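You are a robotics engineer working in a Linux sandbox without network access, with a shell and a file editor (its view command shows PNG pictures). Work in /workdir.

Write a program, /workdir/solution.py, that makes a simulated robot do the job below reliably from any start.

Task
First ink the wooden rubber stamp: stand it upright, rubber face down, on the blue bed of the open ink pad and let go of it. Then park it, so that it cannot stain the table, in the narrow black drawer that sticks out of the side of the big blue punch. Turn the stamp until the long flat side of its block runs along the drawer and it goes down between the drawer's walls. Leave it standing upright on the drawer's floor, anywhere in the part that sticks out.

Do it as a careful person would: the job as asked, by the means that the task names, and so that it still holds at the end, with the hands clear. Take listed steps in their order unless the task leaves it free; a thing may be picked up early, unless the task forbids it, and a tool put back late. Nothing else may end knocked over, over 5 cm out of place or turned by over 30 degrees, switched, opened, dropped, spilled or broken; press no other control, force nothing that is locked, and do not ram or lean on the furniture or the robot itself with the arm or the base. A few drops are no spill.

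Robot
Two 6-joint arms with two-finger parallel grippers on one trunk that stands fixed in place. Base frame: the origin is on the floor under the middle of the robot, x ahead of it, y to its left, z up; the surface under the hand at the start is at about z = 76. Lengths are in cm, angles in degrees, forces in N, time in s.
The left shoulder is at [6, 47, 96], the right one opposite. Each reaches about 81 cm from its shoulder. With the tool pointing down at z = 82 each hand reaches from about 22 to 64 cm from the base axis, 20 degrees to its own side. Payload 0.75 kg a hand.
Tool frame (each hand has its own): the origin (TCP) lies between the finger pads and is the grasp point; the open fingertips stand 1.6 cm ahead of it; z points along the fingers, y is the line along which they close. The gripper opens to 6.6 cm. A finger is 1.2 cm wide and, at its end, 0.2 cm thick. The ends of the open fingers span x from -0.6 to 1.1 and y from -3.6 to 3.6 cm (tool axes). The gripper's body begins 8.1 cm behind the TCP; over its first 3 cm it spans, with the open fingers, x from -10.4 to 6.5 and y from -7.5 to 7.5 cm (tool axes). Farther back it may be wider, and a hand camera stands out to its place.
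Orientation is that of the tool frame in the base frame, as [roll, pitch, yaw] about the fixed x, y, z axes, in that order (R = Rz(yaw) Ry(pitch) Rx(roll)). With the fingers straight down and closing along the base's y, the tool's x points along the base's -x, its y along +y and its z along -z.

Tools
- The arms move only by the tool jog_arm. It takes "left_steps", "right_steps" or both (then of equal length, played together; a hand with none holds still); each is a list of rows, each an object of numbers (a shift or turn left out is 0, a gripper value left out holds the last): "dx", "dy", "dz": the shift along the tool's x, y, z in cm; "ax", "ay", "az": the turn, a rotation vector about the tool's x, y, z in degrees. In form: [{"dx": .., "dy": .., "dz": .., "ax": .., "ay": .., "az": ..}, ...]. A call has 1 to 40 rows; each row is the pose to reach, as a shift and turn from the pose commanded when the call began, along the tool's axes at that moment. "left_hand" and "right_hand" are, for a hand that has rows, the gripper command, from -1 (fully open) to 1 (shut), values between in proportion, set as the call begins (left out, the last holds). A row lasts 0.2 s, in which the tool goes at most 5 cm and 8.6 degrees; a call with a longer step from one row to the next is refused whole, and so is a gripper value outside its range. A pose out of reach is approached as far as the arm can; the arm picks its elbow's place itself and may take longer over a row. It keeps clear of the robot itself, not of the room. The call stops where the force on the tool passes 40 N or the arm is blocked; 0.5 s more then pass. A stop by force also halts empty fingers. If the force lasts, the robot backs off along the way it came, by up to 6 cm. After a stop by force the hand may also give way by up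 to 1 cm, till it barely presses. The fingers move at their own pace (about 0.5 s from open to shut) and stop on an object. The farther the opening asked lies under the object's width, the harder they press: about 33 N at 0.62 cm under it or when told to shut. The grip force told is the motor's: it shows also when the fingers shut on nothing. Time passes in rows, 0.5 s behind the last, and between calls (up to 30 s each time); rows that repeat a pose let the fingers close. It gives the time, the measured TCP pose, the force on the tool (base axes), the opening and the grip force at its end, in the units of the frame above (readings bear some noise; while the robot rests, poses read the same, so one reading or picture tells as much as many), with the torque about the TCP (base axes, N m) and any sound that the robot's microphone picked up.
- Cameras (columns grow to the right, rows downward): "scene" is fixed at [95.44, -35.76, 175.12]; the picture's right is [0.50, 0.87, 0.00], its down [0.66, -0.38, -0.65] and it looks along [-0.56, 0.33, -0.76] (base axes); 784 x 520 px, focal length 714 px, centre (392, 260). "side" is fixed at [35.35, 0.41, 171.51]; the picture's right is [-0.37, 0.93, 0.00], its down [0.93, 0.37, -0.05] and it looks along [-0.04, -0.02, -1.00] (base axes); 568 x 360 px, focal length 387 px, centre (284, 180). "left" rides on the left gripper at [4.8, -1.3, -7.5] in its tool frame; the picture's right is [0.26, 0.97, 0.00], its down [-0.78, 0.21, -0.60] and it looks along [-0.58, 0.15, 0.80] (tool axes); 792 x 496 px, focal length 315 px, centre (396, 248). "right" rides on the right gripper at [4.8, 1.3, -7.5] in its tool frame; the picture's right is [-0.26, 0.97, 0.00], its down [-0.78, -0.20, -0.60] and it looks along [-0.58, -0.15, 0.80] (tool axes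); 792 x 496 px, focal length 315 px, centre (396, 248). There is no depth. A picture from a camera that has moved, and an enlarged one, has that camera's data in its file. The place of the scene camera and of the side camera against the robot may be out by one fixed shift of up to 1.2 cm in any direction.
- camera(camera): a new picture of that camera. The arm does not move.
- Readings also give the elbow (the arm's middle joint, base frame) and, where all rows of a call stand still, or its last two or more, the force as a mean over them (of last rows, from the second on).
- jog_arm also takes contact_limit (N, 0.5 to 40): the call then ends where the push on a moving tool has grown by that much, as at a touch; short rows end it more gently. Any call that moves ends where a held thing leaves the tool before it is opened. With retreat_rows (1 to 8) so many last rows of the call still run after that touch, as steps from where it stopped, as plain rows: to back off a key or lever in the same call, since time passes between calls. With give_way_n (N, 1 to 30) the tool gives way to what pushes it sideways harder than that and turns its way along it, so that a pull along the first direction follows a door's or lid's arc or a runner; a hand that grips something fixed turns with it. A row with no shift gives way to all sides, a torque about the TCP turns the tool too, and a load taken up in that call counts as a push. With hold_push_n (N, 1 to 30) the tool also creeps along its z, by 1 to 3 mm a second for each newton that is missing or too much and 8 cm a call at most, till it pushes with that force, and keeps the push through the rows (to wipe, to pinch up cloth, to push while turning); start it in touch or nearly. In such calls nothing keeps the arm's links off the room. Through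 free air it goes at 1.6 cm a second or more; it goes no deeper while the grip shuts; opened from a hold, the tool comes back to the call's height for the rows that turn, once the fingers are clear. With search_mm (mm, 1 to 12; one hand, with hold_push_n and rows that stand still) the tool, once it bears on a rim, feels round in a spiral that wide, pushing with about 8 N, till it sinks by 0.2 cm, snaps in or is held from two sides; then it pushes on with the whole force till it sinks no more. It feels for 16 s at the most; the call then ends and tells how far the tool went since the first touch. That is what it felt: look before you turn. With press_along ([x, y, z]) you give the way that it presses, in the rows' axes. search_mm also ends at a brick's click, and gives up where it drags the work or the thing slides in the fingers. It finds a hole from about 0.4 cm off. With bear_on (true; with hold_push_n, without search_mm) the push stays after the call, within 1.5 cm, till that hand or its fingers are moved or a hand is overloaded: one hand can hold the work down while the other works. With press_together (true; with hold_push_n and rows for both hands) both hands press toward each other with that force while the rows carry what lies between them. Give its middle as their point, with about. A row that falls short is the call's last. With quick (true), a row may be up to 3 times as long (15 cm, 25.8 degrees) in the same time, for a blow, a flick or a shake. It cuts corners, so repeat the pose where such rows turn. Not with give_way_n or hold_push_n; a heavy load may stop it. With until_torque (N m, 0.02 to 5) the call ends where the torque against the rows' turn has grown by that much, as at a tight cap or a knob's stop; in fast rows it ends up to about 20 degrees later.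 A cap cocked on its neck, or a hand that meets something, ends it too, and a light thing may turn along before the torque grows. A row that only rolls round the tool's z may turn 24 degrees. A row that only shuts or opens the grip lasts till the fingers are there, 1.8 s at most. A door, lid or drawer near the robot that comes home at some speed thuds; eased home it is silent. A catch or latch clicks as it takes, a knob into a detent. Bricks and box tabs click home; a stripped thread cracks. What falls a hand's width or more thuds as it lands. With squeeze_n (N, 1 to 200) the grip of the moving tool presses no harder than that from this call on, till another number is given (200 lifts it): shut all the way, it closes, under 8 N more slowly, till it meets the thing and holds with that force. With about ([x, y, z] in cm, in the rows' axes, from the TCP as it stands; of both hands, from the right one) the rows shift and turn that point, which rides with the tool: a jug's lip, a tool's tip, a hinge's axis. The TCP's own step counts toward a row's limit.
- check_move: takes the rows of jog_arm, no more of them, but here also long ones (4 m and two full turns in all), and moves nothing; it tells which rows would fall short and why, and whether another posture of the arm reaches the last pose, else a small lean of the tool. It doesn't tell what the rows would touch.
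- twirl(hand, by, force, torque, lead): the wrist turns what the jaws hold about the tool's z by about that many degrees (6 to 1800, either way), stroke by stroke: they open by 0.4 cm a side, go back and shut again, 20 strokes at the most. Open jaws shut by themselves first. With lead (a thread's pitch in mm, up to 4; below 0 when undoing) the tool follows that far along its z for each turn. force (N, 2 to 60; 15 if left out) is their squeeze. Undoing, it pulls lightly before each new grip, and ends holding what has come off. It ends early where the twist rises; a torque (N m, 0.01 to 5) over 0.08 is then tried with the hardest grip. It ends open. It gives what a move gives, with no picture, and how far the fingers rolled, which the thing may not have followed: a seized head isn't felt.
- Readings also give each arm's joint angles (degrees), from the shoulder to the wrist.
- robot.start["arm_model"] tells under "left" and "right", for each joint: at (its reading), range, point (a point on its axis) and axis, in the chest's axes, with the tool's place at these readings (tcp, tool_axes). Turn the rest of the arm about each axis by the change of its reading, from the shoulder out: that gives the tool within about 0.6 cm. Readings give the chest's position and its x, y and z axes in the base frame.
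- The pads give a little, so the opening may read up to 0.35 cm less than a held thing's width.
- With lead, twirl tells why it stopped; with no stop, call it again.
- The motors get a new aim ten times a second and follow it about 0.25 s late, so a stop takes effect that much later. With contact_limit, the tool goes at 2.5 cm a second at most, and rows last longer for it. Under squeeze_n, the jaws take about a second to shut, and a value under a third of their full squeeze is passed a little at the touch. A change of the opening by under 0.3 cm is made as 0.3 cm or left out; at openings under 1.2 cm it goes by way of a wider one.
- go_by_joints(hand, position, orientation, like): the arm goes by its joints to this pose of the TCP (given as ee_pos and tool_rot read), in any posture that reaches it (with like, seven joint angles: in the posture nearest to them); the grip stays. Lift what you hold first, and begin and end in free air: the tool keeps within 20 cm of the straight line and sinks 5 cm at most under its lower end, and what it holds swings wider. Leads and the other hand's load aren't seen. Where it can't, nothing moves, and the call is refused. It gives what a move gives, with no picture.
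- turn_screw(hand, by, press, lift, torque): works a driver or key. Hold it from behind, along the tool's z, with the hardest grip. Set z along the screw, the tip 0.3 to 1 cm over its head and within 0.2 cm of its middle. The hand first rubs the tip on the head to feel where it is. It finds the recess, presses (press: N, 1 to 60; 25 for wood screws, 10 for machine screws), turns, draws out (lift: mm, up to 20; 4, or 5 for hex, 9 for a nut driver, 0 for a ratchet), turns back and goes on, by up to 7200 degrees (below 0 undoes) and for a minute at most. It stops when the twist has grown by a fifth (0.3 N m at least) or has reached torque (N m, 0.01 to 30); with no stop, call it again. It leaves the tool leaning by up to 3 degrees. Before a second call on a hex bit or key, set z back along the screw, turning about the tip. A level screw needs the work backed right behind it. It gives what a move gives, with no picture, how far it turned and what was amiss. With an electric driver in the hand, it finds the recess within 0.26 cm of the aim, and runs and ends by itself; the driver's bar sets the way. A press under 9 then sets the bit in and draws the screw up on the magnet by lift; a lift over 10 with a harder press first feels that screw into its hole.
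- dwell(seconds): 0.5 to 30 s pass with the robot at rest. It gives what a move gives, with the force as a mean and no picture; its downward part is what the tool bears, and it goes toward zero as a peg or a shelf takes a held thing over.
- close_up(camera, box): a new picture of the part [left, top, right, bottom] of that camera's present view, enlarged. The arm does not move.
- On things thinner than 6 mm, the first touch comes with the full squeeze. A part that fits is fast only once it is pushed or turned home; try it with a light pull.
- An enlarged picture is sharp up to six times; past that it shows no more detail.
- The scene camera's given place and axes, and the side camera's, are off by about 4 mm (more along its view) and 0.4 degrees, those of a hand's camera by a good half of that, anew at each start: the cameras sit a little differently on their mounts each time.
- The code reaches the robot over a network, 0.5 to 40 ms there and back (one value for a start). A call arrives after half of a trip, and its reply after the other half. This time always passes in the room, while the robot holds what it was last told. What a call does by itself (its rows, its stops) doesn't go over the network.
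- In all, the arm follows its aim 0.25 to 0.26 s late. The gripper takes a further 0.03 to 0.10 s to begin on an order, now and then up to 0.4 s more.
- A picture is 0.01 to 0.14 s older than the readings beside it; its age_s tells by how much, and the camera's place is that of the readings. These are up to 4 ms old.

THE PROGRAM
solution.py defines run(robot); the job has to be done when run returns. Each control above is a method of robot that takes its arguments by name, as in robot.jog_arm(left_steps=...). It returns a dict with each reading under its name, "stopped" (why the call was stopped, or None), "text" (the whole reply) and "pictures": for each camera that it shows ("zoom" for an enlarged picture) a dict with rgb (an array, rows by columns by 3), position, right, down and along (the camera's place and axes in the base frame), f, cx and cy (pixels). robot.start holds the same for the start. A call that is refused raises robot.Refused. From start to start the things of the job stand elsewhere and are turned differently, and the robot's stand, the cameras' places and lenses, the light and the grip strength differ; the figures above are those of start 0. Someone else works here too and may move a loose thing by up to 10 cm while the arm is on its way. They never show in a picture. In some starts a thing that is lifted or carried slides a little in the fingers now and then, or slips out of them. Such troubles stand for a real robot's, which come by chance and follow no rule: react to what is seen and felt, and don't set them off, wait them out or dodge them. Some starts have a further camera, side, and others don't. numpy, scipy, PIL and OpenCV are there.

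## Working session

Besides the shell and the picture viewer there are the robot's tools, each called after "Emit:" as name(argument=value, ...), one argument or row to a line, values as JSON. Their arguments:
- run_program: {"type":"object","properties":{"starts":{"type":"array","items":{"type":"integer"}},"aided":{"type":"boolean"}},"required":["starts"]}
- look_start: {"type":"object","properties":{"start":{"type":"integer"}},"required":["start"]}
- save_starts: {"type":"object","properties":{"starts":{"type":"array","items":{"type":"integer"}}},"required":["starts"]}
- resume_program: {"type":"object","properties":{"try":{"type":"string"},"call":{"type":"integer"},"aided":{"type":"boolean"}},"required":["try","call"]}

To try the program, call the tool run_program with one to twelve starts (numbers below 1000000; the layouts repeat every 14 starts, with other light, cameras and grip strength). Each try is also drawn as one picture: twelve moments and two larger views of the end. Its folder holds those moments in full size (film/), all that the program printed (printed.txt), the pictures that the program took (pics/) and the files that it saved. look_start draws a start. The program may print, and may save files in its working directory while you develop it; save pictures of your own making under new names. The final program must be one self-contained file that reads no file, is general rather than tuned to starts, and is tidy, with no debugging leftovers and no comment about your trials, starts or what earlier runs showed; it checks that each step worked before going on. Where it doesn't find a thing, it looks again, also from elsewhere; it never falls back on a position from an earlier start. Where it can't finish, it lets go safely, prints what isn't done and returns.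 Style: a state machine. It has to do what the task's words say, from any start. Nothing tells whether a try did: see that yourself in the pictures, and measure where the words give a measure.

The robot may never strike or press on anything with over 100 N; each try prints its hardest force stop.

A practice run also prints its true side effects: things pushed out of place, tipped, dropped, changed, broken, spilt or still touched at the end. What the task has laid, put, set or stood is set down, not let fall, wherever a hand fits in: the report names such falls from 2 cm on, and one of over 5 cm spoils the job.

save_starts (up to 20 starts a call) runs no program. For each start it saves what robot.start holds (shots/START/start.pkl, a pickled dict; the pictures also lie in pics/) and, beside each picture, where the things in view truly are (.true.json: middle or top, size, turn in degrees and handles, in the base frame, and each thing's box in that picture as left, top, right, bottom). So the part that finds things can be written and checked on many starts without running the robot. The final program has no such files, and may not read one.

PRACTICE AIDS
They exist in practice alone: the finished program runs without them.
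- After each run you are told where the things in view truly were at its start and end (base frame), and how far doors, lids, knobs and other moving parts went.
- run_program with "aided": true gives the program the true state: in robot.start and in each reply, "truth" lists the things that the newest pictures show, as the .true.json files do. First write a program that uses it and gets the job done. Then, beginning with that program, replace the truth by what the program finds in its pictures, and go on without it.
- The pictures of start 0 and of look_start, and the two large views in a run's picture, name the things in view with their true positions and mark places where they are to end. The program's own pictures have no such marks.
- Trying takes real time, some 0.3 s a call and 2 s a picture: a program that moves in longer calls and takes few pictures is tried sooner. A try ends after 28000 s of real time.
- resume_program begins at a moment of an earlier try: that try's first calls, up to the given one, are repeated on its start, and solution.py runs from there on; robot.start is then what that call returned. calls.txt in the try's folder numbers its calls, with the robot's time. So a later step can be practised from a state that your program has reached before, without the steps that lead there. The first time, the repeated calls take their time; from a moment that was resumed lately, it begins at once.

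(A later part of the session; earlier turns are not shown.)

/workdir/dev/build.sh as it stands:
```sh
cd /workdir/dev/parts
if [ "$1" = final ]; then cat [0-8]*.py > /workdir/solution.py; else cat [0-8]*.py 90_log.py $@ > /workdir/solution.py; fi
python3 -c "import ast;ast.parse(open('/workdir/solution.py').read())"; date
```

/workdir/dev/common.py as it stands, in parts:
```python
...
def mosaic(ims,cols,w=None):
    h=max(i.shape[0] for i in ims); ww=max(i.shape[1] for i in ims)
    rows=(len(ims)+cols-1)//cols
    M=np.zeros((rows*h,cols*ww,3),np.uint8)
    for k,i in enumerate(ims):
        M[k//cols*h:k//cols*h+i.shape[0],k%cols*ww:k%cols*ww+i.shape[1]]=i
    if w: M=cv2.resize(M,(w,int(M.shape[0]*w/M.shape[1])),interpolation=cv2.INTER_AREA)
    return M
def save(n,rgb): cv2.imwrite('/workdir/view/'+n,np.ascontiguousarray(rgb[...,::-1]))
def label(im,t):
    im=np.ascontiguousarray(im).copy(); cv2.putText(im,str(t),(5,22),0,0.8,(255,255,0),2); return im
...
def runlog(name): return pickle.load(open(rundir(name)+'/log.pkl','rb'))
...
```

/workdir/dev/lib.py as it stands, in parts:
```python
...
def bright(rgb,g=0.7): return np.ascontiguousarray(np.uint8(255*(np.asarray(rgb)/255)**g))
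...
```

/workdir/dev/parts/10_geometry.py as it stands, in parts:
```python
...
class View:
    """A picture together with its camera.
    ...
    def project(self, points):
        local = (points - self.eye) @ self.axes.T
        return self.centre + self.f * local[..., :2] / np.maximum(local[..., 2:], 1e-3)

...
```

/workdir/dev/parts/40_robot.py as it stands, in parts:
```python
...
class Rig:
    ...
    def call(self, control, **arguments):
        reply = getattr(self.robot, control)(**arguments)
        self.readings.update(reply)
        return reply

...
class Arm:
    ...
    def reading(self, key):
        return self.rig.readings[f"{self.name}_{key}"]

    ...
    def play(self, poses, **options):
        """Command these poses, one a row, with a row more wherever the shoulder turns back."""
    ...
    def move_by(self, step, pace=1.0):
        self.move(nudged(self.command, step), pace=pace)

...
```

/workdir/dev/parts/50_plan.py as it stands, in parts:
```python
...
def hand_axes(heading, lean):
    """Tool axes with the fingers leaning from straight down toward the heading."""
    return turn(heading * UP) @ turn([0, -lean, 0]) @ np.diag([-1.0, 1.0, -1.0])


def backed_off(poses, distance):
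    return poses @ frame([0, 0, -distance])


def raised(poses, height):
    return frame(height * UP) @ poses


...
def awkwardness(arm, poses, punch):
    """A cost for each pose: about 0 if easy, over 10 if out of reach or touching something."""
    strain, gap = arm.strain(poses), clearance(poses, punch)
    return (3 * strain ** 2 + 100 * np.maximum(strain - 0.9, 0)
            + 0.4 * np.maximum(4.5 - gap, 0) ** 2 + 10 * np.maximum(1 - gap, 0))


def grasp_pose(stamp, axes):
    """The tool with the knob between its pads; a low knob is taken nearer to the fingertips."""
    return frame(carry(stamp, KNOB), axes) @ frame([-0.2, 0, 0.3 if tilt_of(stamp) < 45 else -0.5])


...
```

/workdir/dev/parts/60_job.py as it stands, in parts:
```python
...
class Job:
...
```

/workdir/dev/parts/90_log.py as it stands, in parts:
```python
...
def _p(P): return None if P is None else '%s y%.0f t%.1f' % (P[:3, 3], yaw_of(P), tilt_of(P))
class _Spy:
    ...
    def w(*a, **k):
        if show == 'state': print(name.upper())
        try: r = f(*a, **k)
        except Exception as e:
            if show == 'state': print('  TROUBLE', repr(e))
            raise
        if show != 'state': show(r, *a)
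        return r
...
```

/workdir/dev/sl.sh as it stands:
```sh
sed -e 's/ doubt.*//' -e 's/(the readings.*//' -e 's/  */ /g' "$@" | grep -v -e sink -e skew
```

Emit:
run_program(
  starts=[28,29,30,31,32,33,34,35],
  aided=true,
)

```text
start 28: the program ran to its end; ended at 132 s after 108 calls; force stops 1, the hardest at 40 N; side effects: none; picture: runs/015_start28/film.png
truly, at the start (base frame, cm): rubber stamp middle [39.0, -12.0, 79.9], turned -90.0 degrees; ink pad top [28.5, 0.0, 77.4], turned -9.0 degrees; punch drawer top [54.2, 18.4, 77.8], turned -90.0 degrees; chad drawer middle [54.2, 16.9, 78.2], slid to 12.0 (shut 0.0, open 12.0); punch lever middle [60.0, 31.0, 101.9], turned to -0.0 degrees (shut 0.0, open 62.0); coil punch middle [50.0, 31.0, 81.6], turned -90.0 degrees; ink pad middle [29.1, 3.6, 76.8], turned -9.0 degrees; sponge middle [31.0, -27.0, 77.6]; upper rubber roller middle [62.0, -18.0, 85.1], turned to -0.0 degrees (shut 0.0, open 360.0); lower rubber roller middle [62.0, -18.0, 80.7], turned to -0.0 degrees (shut 0.0, open 360.0); coil roller middle [64.0, -18.0, 81.6], turned -90.0 degrees; roller switch middle [69.9, -29.0, 87.9], turned to -13.0 degrees (shut -13.0, open 13.0)
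truly, at the end (base frame, cm): rubber stamp middle [54.4, 7.4, 81.7], turned -91.0 degrees; ink pad top [28.5, 0.0, 77.4], turned -9.0 degrees; punch drawer top [54.2, 18.4, 77.8], turned -90.0 degrees; sponge middle [31.0, -27.0, 77.6]; punch lever middle [60.0, 31.0, 101.9], turned to -0.0 degrees (shut 0.0, open 62.0); coil punch middle [50.0, 31.0, 81.6], turned -90.0 degrees; shoe box middle [51.3, 72.2, 81.6], turned -93.0 degrees; chad drawer middle [54.2, 16.9, 78.2], slid to 12.0 (shut 0.0, open 12.0); roller switch middle [69.9, -29.0, 87.9], turned to -13.0 degrees (shut -13.0, open 13.0); upper rubber roller middle [62.0, -18.0, 85.1], turned to -0.0 degrees (shut 0.0, open 360.0)
truly, parts that move: chad drawer slides from 0 (shut) to 120 (open) mm: 120 at the start, 120 to 120 on the way, 120 at the end; punch lever turns from 0 (shut) to 62 (open) degrees: -0 at the start, -0 to -0 on the way, -0 at the end; upper rubber roller turns from 0 (shut) to 360 (open) degrees: -0 at the start, -0 to -0 on the way, -0 at the end; lower rubber roller turns from 0 (shut) to 360 (open) degrees: -0 at the start, -0 to -0 on the way, -0 at the end; roller switch turns from -13 (shut) to 13 (open) degrees: -13 at the start, -13 to -13 on the way, -13 at the end
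END inked True parked True ['the stamp is not in the fingers', 'stopped in row 1 (right hand): the force on ', 'the drawer was not where it had been seen']
['drop1', 'k=2']

start 29: the program ran to its end; ended at 105 s after 55 calls; force stops 0; side effects: stamp tipped; stamp was dropped, not set down; picture: runs/015_start29/film.png
truly, at the start (base frame, cm): rubber stamp middle [39.0, -7.0, 79.9], turned -90.0 degrees; ink pad top [27.9, 9.7, 77.4], turned -128.0 degrees; punch drawer top [54.2, 23.4, 77.8], turned -90.0 degrees; punch lever middle [60.0, 36.0, 101.9], turned to -0.0 degrees (shut 0.0, open 62.0); coil punch middle [50.0, 36.0, 81.6], turned -90.0 degrees; chad drawer middle [54.2, 21.9, 78.2], slid to 12.0 (shut 0.0, open 12.0); sponge middle [31.0, -22.0, 77.6]; upper rubber roller middle [62.0, -13.0, 85.1], turned to -0.0 degrees (shut 0.0, open 360.0); lower rubber roller middle [62.0, -13.0, 80.7], turned to -0.0 degrees (shut 0.0, open 360.0); ink pad middle [30.8, 7.5, 76.8], turned -128.0 degrees; coil roller middle [64.0, -13.0, 81.6], turned -90.0 degrees; roller switch middle [70.0, -24.0, 87.9], turned to -13.0 degrees (shut -13.0, open 13.0)
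truly, at the end (base frame, cm): rubber stamp middle [41.5, -1.2, 77.6], turned -111.0 degrees; ink pad top [27.9, 9.7, 77.4], turned -128.0 degrees; punch drawer top [54.2, 23.4, 77.8], turned -90.0 degrees; punch lever middle [60.0, 36.0, 101.9], turned to -0.0 degrees (shut 0.0, open 62.0); coil punch middle [50.0, 36.0, 81.6], turned -90.0 degrees; sponge middle [31.0, -22.0, 77.6]; chad drawer middle [54.2, 21.9, 78.2], slid to 12.0 (shut 0.0, open 12.0); binding coil middle [51.5, 75.2, 77.8], turned -93.0 degrees; shoe box middle [51.3, 77.2, 81.6], turned -93.0 degrees; binding coil middle [51.1, 79.5, 77.8], turned -93.0 degrees
truly, parts that move: punch lever turns from 0 (shut) to 62 (open) degrees: -0 at the start, -0 to -0 on the way, -0 at the end; chad drawer slides from 0 (shut) to 120 (open) mm: 120 at the start, 120 to 120 on the way, 120 at the end; upper rubber roller turns from 0 (shut) to 360 (open) degrees: -0 at the start, -0 to -0 on the way, -0 at the end; lower rubber roller turns from 0 (shut) to 360 (open) degrees: -0 at the start, -0 to -0 on the way, -0 at the end; roller switch turns from -13 (shut) to 13 (open) degrees: -13 at the start, -13 to -13 on the way, -13 at the end
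END inked False parked False ['the stamp is not in the fingers', 'no grasp brings the stamp to its place', 'no grasp brings the stamp to its place', 'no grasp brings the stamp to its place', 'no grasp brings the stamp to its place', 'no grasp brings the stamp to its place', 'no grasp brings the stamp to its place', 'no grasp brings the stamp to its place', 'no grasp brings the stamp to its place',
['tip1', 'k=6', 'tip@247']

start 30: the program ran to its end; ended at 107 s after 89 calls; force stops 0; side effects: none; picture: runs/015_start30/film.png
truly, at the start (base frame, cm): rubber stamp middle [39.0, -17.0, 79.9], turned -90.0 degrees; ink pad top [32.1, -0.7, 77.4], turned -136.0 degrees; punch drawer top [54.2, 13.4, 77.8], turned -90.0 degrees; sponge middle [31.0, -32.0, 77.6]; upper rubber roller middle [62.0, -23.0, 85.1], turned to -0.0 degrees (shut 0.0, open 360.0); ink pad middle [34.6, -3.3, 76.8], turned -136.0 degrees; lower rubber roller middle [62.0, -23.0, 80.7], turned to -0.0 degrees (shut 0.0, open 360.0); chad drawer middle [54.2, 11.9, 78.2], slid to 12.0 (shut 0.0, open 12.0); coil roller middle [64.0, -23.0, 81.6], turned -90.0 degrees; roller switch middle [70.0, -34.0, 87.9], turned to -13.0 degrees (shut -13.0, open 13.0); punch lever middle [60.0, 26.0, 101.9], turned to -0.0 degrees (shut 0.0, open 62.0); coil punch middle [50.0, 26.0, 81.6], turned -90.0 degrees
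truly, at the end (base frame, cm): rubber stamp middle [54.7, 2.5, 81.7], turned -89.0 degrees; ink pad top [32.1, -0.7, 77.4], turned -136.0 degrees; punch drawer top [54.2, 13.4, 77.8], turned -90.0 degrees; sponge middle [31.0, -32.0, 77.6]; shoe box middle [51.3, 67.2, 81.6], turned -93.0 degrees; punch lever middle [60.0, 26.0, 101.9], turned to -0.0 degrees (shut 0.0, open 62.0); coil punch middle [50.0, 26.0, 81.6], turned -90.0 degrees; binding coil middle [51.9, 73.8, 77.8], turned -93.0 degrees; upper rubber roller middle [62.0, -23.0, 85.1], turned to -0.0 degrees (shut 0.0, open 360.0); roller switch middle [70.0, -34.0, 87.9], turned to -13.0 degrees (shut -13.0, open 13.0); lower rubber roller middle [62.0, -23.0, 80.7], turned to -0.0 degrees (shut 0.0, open 360.0)
truly, parts that move: upper rubber roller turns from 0 (shut) to 360 (open) degrees: -0 at the start, -0 to -0 on the way, -0 at the end; lower rubber roller turns from 0 (shut) to 360 (open) degrees: -0 at the start, -0 to -0 on the way, -0 at the end; chad drawer slides from 0 (shut) to 120 (open) mm: 120 at the start, 120 to 120 on the way, 120 at the end; roller switch turns from -13 (shut) to 13 (open) degrees: -13 at the start, -13 to -13 on the way, -13 at the end; punch lever turns from 0 (shut) to 62 (open) degrees: -0 at the start, -0 to -0 on the way, -0 at the end
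END inked True parked True ['the stamp is not in the fingers']
['tip1', 'k=1', 'tip@211']

start 31: the program ran to its end; ended at 128 s after 97 calls; force stops 0; side effects: none; picture: runs/015_start31/film.png
truly, at the start (base frame, cm): rubber stamp middle [39.0, -12.0, 79.9], turned -90.0 degrees; ink pad top [34.0, 2.7, 77.4], turned 89.0 degrees; punch drawer top [54.2, 18.4, 77.8], turned -90.0 degrees; chad drawer middle [54.2, 16.9, 78.2], slid to 12.0 (shut 0.0, open 12.0); ink pad middle [30.4, 2.8, 76.8], turned 89.0 degrees; punch lever middle [60.0, 31.0, 101.9], turned to -0.0 degrees (shut 0.0, open 62.0); coil punch middle [50.0, 31.0, 81.6], turned -90.0 degrees; sponge middle [31.0, -27.0, 77.6]; upper rubber roller middle [62.0, -18.0, 85.1], turned to -0.0 degrees (shut 0.0, open 360.0); lower rubber roller middle [62.0, -18.0, 80.7], turned to -0.0 degrees (shut 0.0, open 360.0); coil roller middle [64.0, -18.0, 81.6], turned -90.0 degrees; roller switch middle [69.9, -29.0, 87.9], turned to -13.0 degrees (shut -13.0, open 13.0)
truly, at the end (base frame, cm): rubber stamp middle [54.5, 6.6, 81.7], turned 89.0 degrees; ink pad top [34.0, 2.7, 77.4], turned 89.0 degrees; punch drawer top [54.2, 18.4, 77.8], turned -90.0 degrees; sponge middle [31.0, -27.0, 77.6]; punch lever middle [60.0, 31.0, 101.9], turned to -0.0 degrees (shut 0.0, open 62.0); coil punch middle [50.0, 31.0, 81.6], turned -90.0 degrees; chad drawer middle [54.2, 16.9, 78.2], slid to 12.0 (shut 0.0, open 12.0); roller switch middle [69.9, -29.0, 87.9], turned to -13.0 degrees (shut -13.0, open 13.0)
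truly, parts that move: chad drawer slides from 0 (shut) to 120 (open) mm: 120 at the start, 120 to 120 on the way, 120 at the end; punch lever turns from 0 (shut) to 62 (open) degrees: -0 at the start, -0 to -0 on the way, -0 at the end; upper rubber roller turns from 0 (shut) to 360 (open) degrees: -0 at the start, -0 to -0 on the way, -0 at the end; lower rubber roller turns from 0 (shut) to 360 (open) degrees: -0 at the start, -0 to -0 on the way, -0 at the end; roller switch turns from -13 (shut) to 13 (open) degrees: -13 at the start, -13 to -13 on the way, -13 at the end
END inked True parked True ['the stamp is not in the fingers']
['tip2', 'k=5', 'tip@4']

start 32: the program ran to its end; ended at 144 s after 109 calls; force stops 0; side effects: stamp tipped; stamp was dropped, not set down; picture: runs/015_start32/film.png
truly, at the start (base frame, cm): rubber stamp middle [39.0, -7.0, 79.9], turned -90.0 degrees; ink pad top [27.4, 7.0, 77.4], turned -165.0 degrees; punch drawer top [54.2, 23.4, 77.8], turned -90.0 degrees; ink pad middle [28.4, 3.5, 76.8], turned -165.0 degrees; sponge middle [31.0, -22.0, 77.6]; upper rubber roller middle [62.0, -13.0, 85.1], turned to -0.0 degrees (shut 0.0, open 360.0); chad drawer middle [54.2, 21.9, 78.2], slid to 12.0 (shut 0.0, open 12.0); punch lever middle [60.0, 36.0, 101.9], turned to -0.0 degrees (shut 0.0, open 62.0); lower rubber roller middle [62.0, -13.0, 80.7], turned to -0.0 degrees (shut 0.0, open 360.0); coil punch middle [50.0, 36.0, 81.6], turned -90.0 degrees; coil roller middle [64.0, -13.0, 81.6], turned -90.0 degrees; roller switch middle [70.0, -24.0, 87.9], turned to -13.0 degrees (shut -13.0, open 13.0)
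truly, at the end (base frame, cm): rubber stamp middle [44.1, 11.2, 77.6], turned -112.0 degrees; ink pad top [27.4, 7.0, 77.4], turned -165.0 degrees; punch drawer top [54.2, 23.4, 77.8], turned -90.0 degrees; punch lever middle [60.0, 36.0, 101.9], turned to -0.0 degrees (shut 0.0, open 62.0); coil punch middle [50.0, 36.0, 81.6], turned -90.0 degrees; sponge middle [31.0, -22.0, 77.6]; chad drawer middle [54.2, 21.9, 78.2], slid to 12.0 (shut 0.0, open 12.0); binding coil middle [51.5, 75.2, 77.8], turned -93.0 degrees; shoe box middle [51.3, 77.2, 81.6], turned -93.0 degrees; binding coil middle [51.1, 79.5, 77.8], turned -93.0 degrees
truly, parts that move: upper rubber roller turns from 0 (shut) to 360 (open) degrees: -0 at the start, -0 to -0 on the way, -0 at the end; chad drawer slides from 0 (shut) to 120 (open) mm: 120 at the start, 120 to 120 on the way, 120 at the end; punch lever turns from 0 (shut) to 62 (open) degrees: -0 at the start, -0 to -0 on the way, -0 at the end; lower rubber roller turns from 0 (shut) to 360 (open) degrees: -0 at the start, -0 to -0 on the way, -0 at the end; roller switch turns from -13 (shut) to 13 (open) degrees: -13 at the start, -13 to -13 on the way, -13 at the end
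END inked True parked False ['the stamp is not in the fingers', 'no grasp brings the stamp to its place', 'no grasp brings the stamp to its place', 'no grasp brings the stamp to its place', 'no grasp brings the stamp to its place', 'no grasp brings the stamp to its place', 'no grasp brings the stamp to its place', 'no grasp brings the stamp to its place', 'no grasp brings the stamp to its place', 
['tip2', 'k=6', 'tip@280']

start 33: the program ran to its end; ended at 88 s after 53 calls; force stops 0; side effects: stamp tipped; stamp was dropped, not set down; picture: runs/015_start33/film.png
truly, at the start (base frame, cm): rubber stamp middle [44.0, -7.0, 79.9], turned -90.0 degrees; ink pad top [44.8, 10.0, 77.4], turned 109.0 degrees; punch drawer top [59.2, 23.4, 77.8], turned -90.0 degrees; sponge middle [36.0, -22.0, 77.6]; ink pad middle [41.4, 8.8, 76.8], turned 109.0 degrees; chad drawer middle [59.2, 21.9, 78.2], slid to 12.0 (shut 0.0, open 12.0); upper rubber roller middle [67.0, -13.0, 85.1], turned to -0.0 degrees (shut 0.0, open 360.0); lower rubber roller middle [67.0, -13.0, 80.7], turned to -0.0 degrees (shut 0.0, open 360.0); coil punch middle [55.0, 36.0, 81.6], turned -90.0 degrees; punch lever middle [65.0, 36.0, 101.9], turned to -0.0 degrees (shut 0.0, open 62.0); coil roller middle [69.0, -13.0, 81.6], turned -90.0 degrees; roller switch middle [75.0, -24.0, 87.9], turned to -13.0 degrees (shut -13.0, open 13.0)
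truly, at the end (base frame, cm): rubber stamp middle [42.4, -7.3, 78.2], turned 105.0 degrees; ink pad top [44.8, 10.0, 77.4], turned 109.0 degrees; sponge middle [36.0, -22.0, 77.6]; coil punch middle [55.0, 36.0, 81.6], turned -90.0 degrees; punch lever middle [65.0, 36.0, 101.9], turned to -0.0 degrees (shut 0.0, open 62.0); chad drawer middle [59.2, 21.9, 78.2], slid to 12.0 (shut 0.0, open 12.0); shoe box middle [56.3, 77.2, 81.6], turned -93.0 degrees
truly, parts that move: chad drawer slides from 0 (shut) to 120 (open) mm: 120 at the start, 120 to 120 on the way, 120 at the end; upper rubber roller turns from 0 (shut) to 360 (open) degrees: -0 at the start, -0 to -0 on the way, -0 at the end; lower rubber roller turns from 0 (shut) to 360 (open) degrees: -0 at the start, -0 to -0 on the way, -0 at the end; punch lever turns from 0 (shut) to 62 (open) degrees: -0 at the start, -0 to -0 on the way, -0 at the end; roller switch turns from -13 (shut) to 13 (open) degrees: -13 at the start, -13 to -13 on the way, -13 at the end
END inked False parked False ['the stamp is not in the fingers', 'no grasp brings the stamp to its place', 'no grasp brings the stamp to its place', 'no grasp brings the stamp to its place', 'no grasp brings the stamp to its place', 'no grasp brings the stamp to its place', 'no grasp brings the stamp to its place', 'no grasp brings the stamp to its place', 'no grasp brings the stamp to its place',
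['drop1', 'k=7']

start 34: the program ran to its end; ended at 90 s after 49 calls; force stops 0; side effects: stamp tipped; stamp was dropped, not set down; picture: runs/015_start34/film.png
truly, at the start (base frame, cm): rubber stamp middle [22.6, -39.6, 79.9], turned -135.0 degrees; ink pad top [29.3, -22.1, 77.4], turned 147.0 degrees; punch drawer top [54.9, -28.8, 77.8], turned -135.0 degrees; upper rubber roller middle [34.6, -60.1, 85.1], turned to -0.0 degrees (shut 0.0, open 360.0); lower rubber roller middle [34.6, -60.1, 80.7], turned to -0.0 degrees (shut 0.0, open 360.0); coil roller middle [36.1, -61.5, 81.6], turned -135.0 degrees; ink pad middle [27.3, -25.2, 76.8], turned 147.0 degrees; roller switch middle [32.5, -73.5, 87.9], turned to -13.0 degrees (shut -13.0, open 13.0); chad drawer middle [53.8, -29.9, 78.2], slid to 12.0 (shut 0.0, open 12.0)
truly, at the end (base frame, cm): rubber stamp middle [25.2, -29.0, 78.2], turned -85.0 degrees; ink pad top [29.3, -22.1, 77.4], turned 147.0 degrees; punch drawer top [54.9, -28.8, 77.8], turned -135.0 degrees; upper rubber roller middle [34.6, -60.1, 85.1], turned to -0.0 degrees (shut 0.0, open 360.0); lower rubber roller middle [34.6, -60.1, 80.7], turned to -0.0 degrees (shut 0.0, open 360.0); coil roller middle [36.1, -61.5, 81.6], turned -135.0 degrees; roller switch middle [32.5, -73.5, 87.9], turned to -13.0 degrees (shut -13.0, open 13.0); ink pad middle [27.3, -25.2, 76.8], turned 147.0 degrees; chad drawer middle [53.8, -29.9, 78.2], slid to 12.0 (shut 0.0, open 12.0); punch lever middle [67.9, -24.0, 101.9], turned to -0.0 degrees (shut 0.0, open 62.0); glue stick middle [67.9, -59.4, 80.8], turned -135.0 degrees; coil roller cord middle [50.7, -79.1, 77.1]
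truly, parts that move: upper rubber roller turns from 0 (shut) to 360 (open) degrees: -0 at the start, -0 to -0 on the way, -0 at the end; lower rubber roller turns from 0 (shut) to 360 (open) degrees: -0 at the start, -0 to -0 on the way, -0 at the end; roller switch turns from -13 (shut) to 13 (open) degrees: -13 at the start, -13 to -13 on the way, -13 at the end; chad drawer slides from 0 (shut) to 120 (open) mm: 120 at the start, 120 to 120 on the way, 120 at the end; punch lever turns from 0 (shut) to 62 (open) degrees: -0 at the start, -0 to -0 on the way, -0 at the end
END inked False parked False ['the stamp is not in the fingers', 'no grasp brings the stamp to its place', 'no grasp brings the stamp to its place', 'no grasp brings the stamp to its place', 'no grasp brings the stamp to its place', 'no grasp brings the stamp to its place', 'no grasp brings the stamp to its place', 'no grasp brings the stamp to its place', 'no grasp brings the stamp to its place',
['drop1', 'k=7']

start 35: the program ran to its end; ended at 129 s after 103 calls; force stops 0; side effects: none; picture: runs/015_start35/film.png
truly, at the start (base frame, cm): rubber stamp middle [39.0, -7.0, 79.9], turned -90.0 degrees; ink pad top [26.6, 2.0, 77.4], turned -3.0 degrees; punch drawer top [54.2, 23.4, 77.8], turned -90.0 degrees; sponge middle [31.0, -22.0, 77.6]; upper rubber roller middle [62.0, -13.0, 85.1], turned to -0.0 degrees (shut 0.0, open 360.0); lower rubber roller middle [62.0, -13.0, 80.7], turned to -0.0 degrees (shut 0.0, open 360.0); punch lever middle [60.0, 36.0, 101.9], turned to -0.0 degrees (shut 0.0, open 62.0); roller switch middle [70.0, -24.0, 87.9], turned to -13.0 degrees (shut -13.0, open 13.0); coil roller middle [64.0, -13.0, 81.6], turned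 -90.0 degrees; chad drawer middle [54.2, 21.9, 78.2], slid to 12.0 (shut 0.0, open 12.0); coil punch middle [50.0, 36.0, 81.6], turned -90.0 degrees; ink pad middle [26.8, 5.6, 76.8], turned -3.0 degrees
truly, at the end (base frame, cm): rubber stamp middle [34.4, 5.5, 80.8], turned 15.0 degrees; ink pad top [26.6, 2.0, 77.4], turned -3.0 degrees; punch drawer top [54.2, 23.4, 77.8], turned -90.0 degrees; punch lever middle [60.0, 36.0, 101.9], turned to -0.0 degrees (shut 0.0, open 62.0); coil punch middle [50.0, 36.0, 81.6], turned -90.0 degrees; sponge middle [31.0, -22.0, 77.6]; chad drawer middle [54.2, 21.9, 78.2], slid to 12.0 (shut 0.0, open 12.0); shoe box middle [51.3, 77.2, 81.6], turned -93.0 degrees
truly, parts that move: upper rubber roller turns from 0 (shut) to 360 (open) degrees: -0 at the start, -0 to -0 on the way, -0 at the end; lower rubber roller turns from 0 (shut) to 360 (open) degrees: -0 at the start, -0 to -0 on the way, -0 at the end; punch lever turns from 0 (shut) to 62 (open) degrees: -0 at the start, -0 to -0 on the way, -0 at the end; roller switch turns from -13 (shut) to 13 (open) degrees: -13 at the start, -13 to -13 on the way, -13 at the end; chad drawer slides from 0 (shut) to 120 (open) mm: 120 at the start, 120 to 120 on the way, 120 at the end
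END inked True parked False ['the stamp is not in the fingers', 'no grasp brings the stamp to its place', 'no grasp brings the stamp to its place', 'no grasp brings the stamp to its place', 'no grasp brings the stamp to its place', 'no grasp brings the stamp to its place', 'no grasp brings the stamp to its place', 'no grasp brings the stamp to its place', 'no grasp brings the stamp to its place', 
['drop2', 'k=2']
```

```bash
cd /workdir/dev; for s in 29 32 33 34 35; do echo "== $s"; sh sl.sh ../runs/015_start$s/log.txt | sed -n '/INJECT/,$p' | awk '/TROUBLE Trouble..no grasp/{exit} {print}' | grep -v -e ^ALIGN -e ^RECOVER -e ^SURVEY | awk '/plan/{if(++n%8<=2&&n%8>0)print;next}{print}'; done; for s in 28 30 31; do echo "== $s"; sh sl.sh ../runs/015_start$s/log.txt | sed -n '/INJECT/,$p' | grep -v -e ^ALIGN -e ^RECOVER -e ^SURVEY -e held | awk '/plan/{if(++n%8<=2&&n%8>0)print;next}{print}' | head -32; done; grep -B12 -A22 STOPPED ../runs/015_start28/log.txt | sh sl.sh
```

```text
== 29
 INJECT ['tip1', 'k=6']
 TROUBLE Trouble('the stamp is not in the fingers')
 #23 camera scene true [41.5, -1.2, 77.6] -111.0 89 pad [27.9, 9.7, 77.4] -128.0
 find_stamp [37.85 -0.53 77.18] y69 t86.1 share 0.75 cover 0.93 shown 1.00
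CHOOSE
 plan left 419.5 heading -190 lean 20
 plan left 419.5 heading -190 lean 20
 plan right 113.3 heading -40 lean 20
 plan right 113.3 heading -40 lean 20
== 32
 INJECT ['tip2', 'k=6']
 TROUBLE Trouble('the stamp is not in the fingers')
 #55 camera scene true [44.1, 11.2, 77.6] -112.0 89 pad [27.4, 7.0, 77.4] -165.0
 find_stamp None
 #56 camera side true [44.1, 11.2, 77.6] -112.0 89 pad [27.4, 7.0, 77.4] -165.0
 find_stamp None
 #58 camera scene true [44.1, 11.2, 77.6] -112.0 89 pad [27.4, 7.0, 77.4] -165.0
 find_stamp None
 #59 close_up scene true [44.1, 11.2, 77.6] -112.0 89 pad [27.4, 7.0, 77.4] -165.0
 find_stamp None
 #60 close_up scene true [44.1, 11.2, 77.6] -112.0 89 pad [27.4, 7.0, 77.4] -165.0
 find_stamp None
 #61 close_up scene true [44.1, 11.2, 77.6] -112.0 89 pad [27.4, 7.0, 77.4] -165.0
 find_stamp None
 #62 close_up scene true [44.1, 11.2, 77.6] -112.0 89 pad [27.4, 7.0, 77.4] -165.0
 find_stamp None
 #63 close_up scene true [44.1, 11.2, 77.6] -112.0 89 pad [27.4, 7.0, 77.4] -165.0
 find_stamp None
 #64 camera side true [44.1, 11.2, 77.6] -112.0 89 pad [27.4, 7.0, 77.4] -165.0
 find_stamp [47.08 10.38 78.35] y53 t96.9 share 0.97 cover 0.98 shown 1.00
CHOOSE
 plan left 78.8 heading -20 lean 40
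 plan left 31.7 heading -190 lean 30
 plan right 426.5 heading -190 lean 35
 plan right 365.3 heading -190 lean 35
== 33
 INJECT ['drop1', 'k=7']
 TROUBLE Trouble('the stamp is not in the fingers')
 #22 camera scene true [42.4, -7.3, 78.2] 105.0 108 pad [44.8, 10.0, 77.4] 109.0
 find_stamp [40.34 -3.49 79.84] y106 t111.1 share 1.00 cover 1.00 shown 1.00
CHOOSE
 plan left 880.2 heading 90 lean 45
 plan left 880.2 heading 90 lean 45
 plan right 132.9 heading -240 lean 50
 plan right 132.9 heading -240 lean 50
== 34
 INJECT ['drop1', 'k=7']
 TROUBLE Trouble('the stamp is not in the fingers')
 #18 camera scene true [25.2, -29.0, 78.2] -85.0 97 pad [29.3, -22.1, 77.4] 147.0
 find_stamp [ 28.38 -27.92 78.32] y-85 t96.7 share 0.78 cover 0.88 shown 1.00
CHOOSE
 plan left 655.0 heading -10 lean 35
 plan left 655.0 heading -10 lean 35
 plan right 69.3 heading -10 lean 35
 plan right 69.3 heading -10 lean 35
== 35
 INJECT ['drop2', 'k=2']
 TROUBLE Trouble('the stamp is not in the fingers')
 #56 camera scene true [34.4, 5.5, 80.8] 15.0 31 pad [26.6, 2.0, 77.4] -3.0
 find_stamp None
 #57 camera side true [34.4, 5.5, 80.8] 15.0 31 pad [26.6, 2.0, 77.4] -3.0
 find_stamp [31.06 4.4 80.43] y-162 t117.1 share 1.00 cover 1.00 shown 1.00
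CHOOSE
 plan left 106.9 heading -150 lean 50
 plan left 129.9 heading -150 lean 50
 plan right 533.4 heading -180 lean 50
 plan right 532.9 heading -180 lean 50
== 28
 INJECT ['drop1', 'k=2']
 TROUBLE Trouble('the stamp is not in the fingers')
 #22 camera scene true [37.7, -11.2, 79.9] -70.0 0 pad [28.5, 0.0, 77.4] -9.0
 find_stamp [ 37.07 -12.57 76. ] y-70 t0.0 share 0.77 cover 1.00 shown 1.00
CHOOSE
 plan left 5.6 heading -70 lean 40
 plan right 0.3 heading -40 lean 15
APPROACH
CLOSE_IN
 #24 camera right true [37.7, -11.2, 79.9] -70.0 0 pad [28.5, 0.0, 77.4] -9.0
 find_stamp [ 37.94 -10.67 75.98] y109 t0.7 share 0.97 cover 1.00 shown 0.98
 #26 camera right true [37.7, -11.2, 79.9] -70.0 0 pad [28.5, 0.0, 77.4] -9.0
 find_stamp [ 37.59 -10.56 76.09] y109 t0.6 share 1.00 cover 1.00 shown 1.00
 #33 camera right true [37.7, -11.2, 79.9] -70.0 0 pad [28.5, 0.0, 77.4] -9.0
 find_stamp [ 37.67 -10.54 76.11] y109 t0.1 share 1.00 cover 1.00 shown 1.00
GRASP
TRANSFER
 #35 camera right true [37.7, -11.1, 79.9] -70.0 1 pad [28.5, 0.0, 77.4] -9.0
 follow [ 37.7 -10.51 76.16] y109 t1.3 share 0.98 cover 1.00 shown 0.94
 #38 camera right true [29.5, -8.0, 84.0] -9.0 1 pad [28.5, 0.0, 77.4] -9.0
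 follow [29.34 -7.44 80.2 ] y170 t0.6 share 0.97 cover 1.00 shown 0.94
 follow [28.53 0.94 77.43] y-12 t0.3 share 1.00 cover 1.00 shown 0.62
 #41 camera right true [28.8, 0.4, 83.6] -10.0 1 pad [28.5, 0.0, 77.4] -9.0
 follow [28.51 0.97 79.81] y168 t0.2 share 0.98 cover 1.00 shown 0.94
 follow [28.03 0.69 77.68] y-11 t0.4 share 1.00 cover 1.00 shown 0.21
LOWER
 #52 camera right true [28.4, 0.5, 81.3] -9.0 0 pad [28.5, 0.0, 77.4] -9.0
 follow [28.26 1.17 77.45] y169 t0.4 share 0.96 cover 0.96 shown 0.94
RELEASE
CHECK
 #55 camera right true [28.4, 0.5, 81.3] -9.0 0 pad [28.5, 0.0, 77.4] -9.0
 find_stamp [28.32 1.12 77.39] y-11 t1.1 share 0.99 cover 0.98 shown 1.00
== 30
 INJECT ['tip1', 'k=1']
 TROUBLE Trouble('the stamp is not in the fingers')
 #20 camera scene true [36.3, -10.0, 80.7] -91.0 9 pad [32.1, -0.7, 77.4] -136.0
 find_stamp [36.08 -8.96 76. ] y73 t0.0 share 0.52 cover 0.83 shown 1.00
CHOOSE
 plan left 1.7 heading -70 lean 35
 plan right 0.1 heading 60 lean 15
APPROACH
CLOSE_IN
 #22 camera right true [36.3, -10.0, 80.7] -91.0 9 pad [32.1, -0.7, 77.4] -136.0
 find_stamp [ 36.34 -10.11 76.82] y93 t8.3 share 1.00 cover 1.00 shown 1.00
 #24 camera right true [36.3, -10.0, 80.7] -91.0 9 pad [32.1, -0.7, 77.4] -136.0
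 find_stamp [ 36.32 -10.05 76.91] y94 t8.1 share 0.81 cover 1.00 shown 1.00
 #27 camera right true [36.3, -10.0, 80.7] -91.0 9 pad [32.1, -0.7, 77.4] -136.0
 find_stamp [36.47 -9.98 77.05] y94 t8.0 share 0.82 cover 1.00 shown 1.00
GRASP
TRANSFER
 #29 camera right true [36.3, -10.0, 80.8] -91.0 8 pad [32.1, -0.7, 77.4] -136.0
 follow [ 36.46 -10.01 77.06] y94 t8.1 share 0.73 cover 1.00 shown 0.96
 #33 camera right true [32.2, -9.0, 83.8] -141.0 1 pad [32.1, -0.7, 77.4] -136.0
 follow [31.77 -8.53 80.1 ] y44 t0.6 share 0.74 cover 1.00 shown 0.96
 follow [30.88 -0.23 77.62] y49 t0.9 share 1.00 cover 1.00 shown 0.53
 #36 camera right true [31.1, -0.7, 83.5] -136.0 1 pad [32.1, -0.7, 77.4] -136.0
 follow [30.7 -0.3 79.85] y49 t0.5 share 0.74 cover 1.00 shown 0.96
 follow [31.63 -0.09 77.7 ] y49 t0.2 share 1.00 cover 1.00 shown 0.19
 #38 camera right true [32.0, -0.5, 83.5] -136.0 1 pad [32.1, -0.7, 77.4] -136.0
 follow [31.65 -0.04 79.87] y49 t0.4 share 0.72 cover 1.00 shown 0.96
 follow [31.73 -0.22 77.69] y49 t0.2 share 1.00 cover 1.00 shown 0.21
LOWER
 #49 camera right true [32.4, -0.3, 81.3] -136.0 1 pad [32.1, -0.7, 77.4] -136.0
 follow [32.17 0.14 77.56] y49 t0.8 share 0.78 cover 1.00 shown 0.96
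RELEASE
== 31
 INJECT ['tip2', 'k=5']
 TROUBLE Trouble('the stamp is not in the fingers')
 #53 camera scene true [41.6, 6.6, 77.6] -99.0 89 pad [34.0, 2.7, 77.4] 89.0
 find_stamp None
 #54 camera side true [41.6, 6.6, 77.6] -99.0 89 pad [34.0, 2.7, 77.4] 89.0
 find_stamp None
 #56 camera scene true [41.6, 6.6, 77.6] -99.0 89 pad [34.0, 2.7, 77.4] 89.0
 find_stamp None
 #57 close_up scene true [41.6, 6.6, 77.6] -99.0 89 pad [34.0, 2.7, 77.4] 89.0
 find_stamp None
 #58 close_up scene true [41.6, 6.6, 77.6] -99.0 89 pad [34.0, 2.7, 77.4] 89.0
 find_stamp None
 #59 close_up scene true [41.6, 6.6, 77.6] -99.0 89 pad [34.0, 2.7, 77.4] 89.0
 find_stamp None
 #60 close_up scene true [41.6, 6.6, 77.6] -99.0 89 pad [34.0, 2.7, 77.4] 89.0
 find_stamp [46.08 6.72 77.55] y-99 t89.6 share 0.72 cover 0.76 shown 0.79
CHOOSE
 plan left 17.5 heading 10 lean 40
 plan left 19.1 heading -170 lean 25
 plan right 189.7 heading -170 lean 30
 plan right 86.1 heading 10 lean 60
APPROACH
CLOSE_IN
 #62 camera left true [41.6, 6.6, 77.6] -99.0 89 pad [34.0, 2.7, 77.4] 89.0
 find_stamp [45.49 6.14 77.02] y-99 t88.2 share 0.89 cover 1.00 shown 1.00
 #65 camera left true [41.6, 6.6, 77.6] -99.0 89 pad [34.0, 2.7, 77.4] 89.0
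 find_stamp [45.48 6.25 77.1 ] y-99 t88.5 share 0.86 cover 1.00 shown 1.00
 #67 camera left true [41.6, 6.6, 77.6] -99.0 89 pad [34.0, 2.7, 77.4] 89.0
 find_stamp [45.54 6.34 77.15] y-99 t88.7 share 0.77 cover 0.97 shown 0.93
GRASP
TRANSFER
 #69 camera left true [41.7, 6.5, 77.6] -99.0 89 pad [34.0, 2.7, 77.4] 89.0
ALIGN
 #67 camera right true [46.6, 3.9, 85.2] -90.0 5 pad [28.5, 0.0, 77.4] -9.0
 follow [46.05 4.97 81.4 ] y-90 t0.5 share 0.74 cover 1.00 shown 0.92
 held [ 0.31 -0.14 -0.32] axis [-0.77 -0. -0.64] open 2.66
 drawer True [54.63 8. 78.16] y-91 t0.0 0.33/66 0.36/66 0.55/53 0.35/64 0.34/66
 #70 camera right true [55.0, 7.2, 85.4] -90.0 4 pad [28.5, 0.0, 77.4] -9.0
 follow [54.64 8.05 81.58] y-92 t0.3 share 0.73 cover 1.00 shown 0.92
 held [ 0.29 -0.12 -0.32] axis [-0.76 0. -0.64] open 2.66
 drawer False [54.63 8. 78.16] y-91 t0.0 0.50/9 0.28/13 0.69/7 0.30/12 0.56/7
LOWER
 #73 jog_arm STOPPED stopped in row 1 (right hand): the force on the tool passed its limit at 40 N 
 #73 ['stops so far: 1, the hardest at 40 N', 'stopped in row 1 (right hand): the force on the tool passed its limit at 40 N 
 TROUBLE Trouble('stopped in row 1 (right hand): the force on the tool passed its limit at 40 N 
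RECOVER
TRANSFER
 #74 camera right true [55.0, 7.0, 84.2] -90.0 5 pad [28.5, 0.0, 77.4] -9.0
 follow [54.57 7.79 80.39] y-92 t0.5 share 0.70 cover 1.00 shown 0.92
 held [ 0.29 -0.12 -0.34] axis [-0.76 0. -0.65] open 2.66
 #75 ['stops so far: 1, the hardest at 40 N']
 #76 ['stops so far: 1, the hardest at 40 N']
ALIGN
 #77 camera right true [47.3, 7.2, 85.6] -91.0 5 pad [28.5, 0.0, 77.4] -9.0
 follow [46.84 8.17 81.86] y-92 t0.1 share 0.72 cover 1.00 shown 0.92
 held [ 0.32 -0.12 -0.32] axis [-0.77 -0. -0.64] open 2.66
 drawer False [54.63 8. 78.16] y-91 t0.0 0.43/55 0.47/54 0.45/50 0.47/55 0.50/54
SEEK_GOAL
 #78 camera right true [47.3, 7.1, 85.6] -91.0 5 pad [28.5, 0.0, 77.4] -9.0
 follow [46.84 8.15 81.86] y-92 t0.1 share 0.70 cover 1.00 shown 0.92
 held [ 0.33 -0.13 -0.34] axis [-0.77 -0. -0.64] open 2.66
 #79 camera scene true [47.3, 7.1, 85.6] -91.0 5 pad [28.5, 0.0, 77.4] -9.0
 drawer_around [ 40.6 -14.12 76. ] y-138 t0.0 0.23 124
 drawer_around [54.28 7.07 76. ] y-92 t0.0 0.28 134
```

```bash
cd /workdir/dev; cat > v5.py <<'E'
from lib import *
import sys
ims=[]
for name in sys.argv[1:]:
    L=runlog(name)
    for n,k,r in L[::-1]:
        if n=='camera' and k['camera']=='scene':
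            v=View(r['pictures']['scene']); t=[t for t in r['truth'] if t['name']=='rubber stamp'][0]
            c=v.project(np.array(t['centre'])).astype(int); im=np.pad(bright(v.rgb),((100,100),(100,100),(0,0)))[c[1]+20:c[1]+180,c[0]:c[0]+200]
            ims.append(label(cv2.resize(im,None,fx=2.5,fy=2.5,interpolation=cv2.INTER_CUBIC),f"{name[9:]} t{t.get('tilt')}")); break
save('b.png',mosaic(ims,3))
E
python3 v5.py 015_start{29,32,33,34,35}
```

```text
(no output)
```

View /workdir/view/b.png

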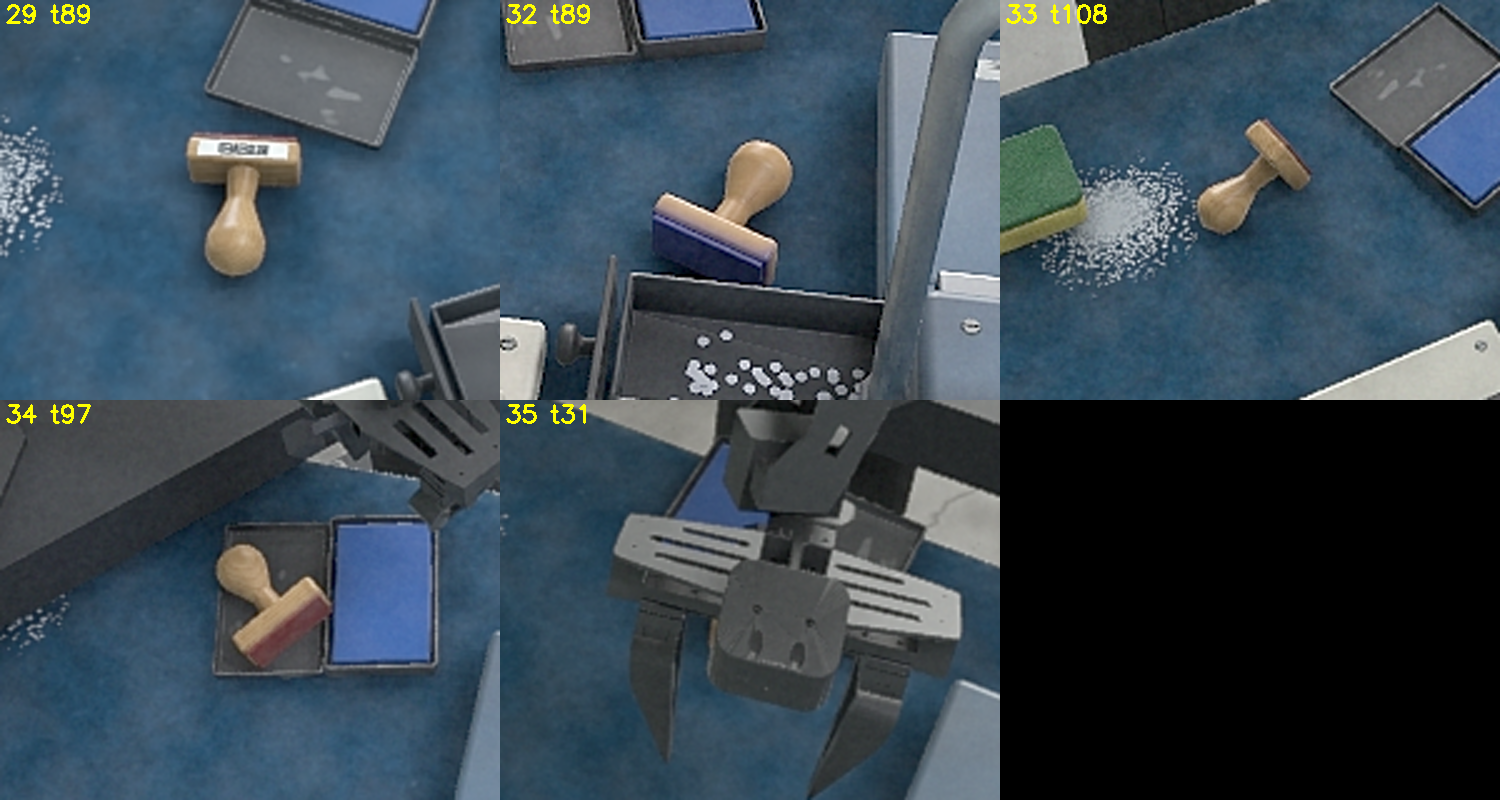

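```bash
cd /workdir/dev; cat > /tmp/piv.py <<'E'

def _tilt(job, tag):
    r = job.rig.call('camera', camera=job.arm.name)
    t = [t for t in r['truth'] if t['name'] == 'rubber stamp']
    _OUT.append('%s %s open %.2f grip %.1f' % (tag, t and (t[0]['centre'], t[0].get('tilt')), job.arm.opening, job.arm.reading('grasp_force')))
_OUT = []
def _choose(self):
    stamp = self.stamp
    options = np.array([(h, l) for h in range(-180, 180, 10) for l in range(-35, 41, 5)])
    grasps = np.array([grasp_pose(stamp, hand_axes(*o)) for o in options])
    grasps = grasps[np.abs((stamp[:3, 2] @ grasps[:, :3, :3])[:, 1]) < 0.15]
    ways = []
    for arm in self.rig.arms:
        c = np.max([awkwardness(arm, g, self.drawer.punch) for g in (grasps, backed_off(grasps, 7), raised(grasps, 7))], axis=0)
        ways.append((c.min(), grasps[c.argmin()], arm))
    c, self.take, self.arm = min(ways, key=lambda w: w[0]); _OUT.append('cost %.1f %s' % (c, _p(self.take)))
    return self.approach
def _grasp(self):
    arm = self.arm; _tilt(self, 'before')
    arm.play([arm.command] * 10, **{arm.name + '_hand': 1}, squeeze_n=4); _tilt(self, 'shut')
    for s in (4, 3, 2, 1.5, 1):
        arm.play([arm.command] * 4, **{arm.name + '_hand': 1}, squeeze_n=s)
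        if s == 4: arm.move_by(np.r_[0, 0, 3.0, 0, 0, 0], pace=0.4)
        self.rig.call('dwell', seconds=2); _tilt(self, 'squeeze %s' % s)
    for _ in range(3):
        arm.move_by(np.r_[0, 0, 1.5, 0, 0, 0], pace=0.4); self.rig.call('dwell', seconds=2); _tilt(self, 'up')
Job.choose, Job.grasp = _choose, _grasp
_rl = run
def run(robot):
    _rl(robot); print('\n'.join(_OUT))
E
sh build.sh /tmp/piv.py; sed -n 20,26p ../runs/015_start29/calls.txt | cut -c1-100
```

```text
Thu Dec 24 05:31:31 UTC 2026
20 31.1 s jog_arm
21 33.9 s jog_arm
22 35.6 s jog_arm
23 35.6 s camera
24 39.5 s jog_arm
25 39.5 s camera
26 43.8 s jog_arm
```

Emit:
resume_program(
  try="015_start29",
  call=22,
  aided=true,
)

```text
start 29: the program ran to its end; ended at 228 s after 98 calls; force stops 0; side effects: stamp is still touched; picture: runs/016_start29/film.png
truly, at the start (base frame, cm): rubber stamp middle [39.0, -7.0, 79.9], turned -90.0 degrees; ink pad top [27.9, 9.7, 77.4], turned -128.0 degrees; punch drawer top [54.2, 23.4, 77.8], turned -90.0 degrees; punch lever middle [60.0, 36.0, 101.9], turned to -0.0 degrees (shut 0.0, open 62.0); coil punch middle [50.0, 36.0, 81.6], turned -90.0 degrees; chad drawer middle [54.2, 21.9, 78.2], slid to 12.0 (shut 0.0, open 12.0); sponge middle [31.0, -22.0, 77.6]; upper rubber roller middle [62.0, -13.0, 85.1], turned to -0.0 degrees (shut 0.0, open 360.0); lower rubber roller middle [62.0, -13.0, 80.7], turned to -0.0 degrees (shut 0.0, open 360.0); ink pad middle [30.8, 7.5, 76.8], turned -128.0 degrees; coil roller middle [64.0, -13.0, 81.6], turned -90.0 degrees; roller switch middle [70.0, -24.0, 87.9], turned to -13.0 degrees (shut -13.0, open 13.0)
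truly, at the end (base frame, cm): rubber stamp middle [42.5, -1.5, 82.2], turned -107.0 degrees; ink pad top [27.9, 9.7, 77.4], turned -128.0 degrees; punch drawer top [54.2, 23.4, 77.8], turned -90.0 degrees; ink pad middle [30.8, 7.5, 76.8], turned -128.0 degrees; upper rubber roller middle [62.0, -13.0, 85.1], turned to -0.0 degrees (shut 0.0, open 360.0); lower rubber roller middle [62.0, -13.0, 80.7], turned to -0.0 degrees (shut 0.0, open 360.0); sponge middle [31.0, -22.0, 77.6]; coil roller middle [64.0, -13.0, 81.6], turned -90.0 degrees; chad drawer middle [54.2, 21.9, 78.2], slid to 12.0 (shut 0.0, open 12.0); punch lever middle [60.0, 36.0, 101.9], turned to -0.0 degrees (shut 0.0, open 62.0); coil punch middle [50.0, 36.0, 81.6], turned -90.0 degrees; roller switch middle [70.0, -24.0, 87.9], turned to -13.0 degrees (shut -13.0, open 13.0); binding coil middle [51.5, 75.2, 77.8], turned -93.0 degrees; shoe box middle [51.3, 77.2, 81.6], turned -93.0 degrees; glue stick middle [85.0, 11.0, 80.8], turned -90.0 degrees; binding coil middle [51.1, 79.5, 77.8], turned -93.0 degrees
truly, parts that move: punch lever turns from 0 (shut) to 62 (open) degrees: -0 at the start, -0 to -0 on the way, -0 at the end; chad drawer slides from 0 (shut) to 120 (open) mm: 120 at the start, 120 to 120 on the way, 120 at the end; upper rubber roller turns from 0 (shut) to 360 (open) degrees: -0 at the start, -0 to -0 on the way, -0 at the end; lower rubber roller turns from 0 (shut) to 360 (open) degrees: -0 at the start, -0 to -0 on the way, -0 at the end; roller switch turns from -13 (shut) to 13 (open) degrees: -13 at the start, -13 to -13 on the way, -13 at the end
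END inked False parked False ['the hand camera did not show the stamp', 'the hand camera did not show the stamp', 'the hand camera did not show the stamp', 'the hand camera did not show the stamp', 'the hand camera did not show the stamp', 'the hand camera did not show the stamp', 'the hand camera did not show the stamp', 'the hand camera did not show the stamp']
cost 35.5 [44.42 -3.2  75.92] y130 t160.0
cost 36.4 [44.5  -3.27 75.86] y130 t160.0
cost 36.7 [44.5  -3.23 75.84] y130 t160.0
cost 34.1 [44.32 -3.23 76.01] y130 t160.0
cost 32.3 [44.21 -3.02 76.12] y130 t160.0
cost 34.5 [44.3  -3.15 75.98] y130 t160.0
cost 33.1 [44.24 -3.11 76.07] y130 t160.0
cost 35.3 [44.43 -3.24 75.93] y130 t160.0
cost 21.4 [43.3  -2.21 76.72] y-10 t165.0
before ([41.5, -1.2, 77.6], 89) open 6.60 grip 0.0
shut ([41.5, -1.1, 77.5], 89) open 2.97 grip 4.9
squeeze 4 ([41.3, -1.4, 79.5], 86) open 2.97 grip 4.6
squeeze 3 ([41.6, -1.3, 79.1], 62) open 2.97 grip 2.7
squeeze 2 ([41.7, -1.3, 79.2], 61) open 2.97 grip 2.4
squeeze 1.5 ([41.7, -1.2, 79.3], 60) open 2.97 grip 1.7
squeeze 1 ([41.7, -1.2, 79.3], 59) open 2.97 grip 2.5
up ([41.9, -1.4, 79.7], 49) open 2.97 grip 2.4
up ([42.5, -1.5, 80.8], 25) open 2.97 grip 2.5
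up ([42.5, -1.5, 82.2], 25) open 2.97 grip 2.3
```

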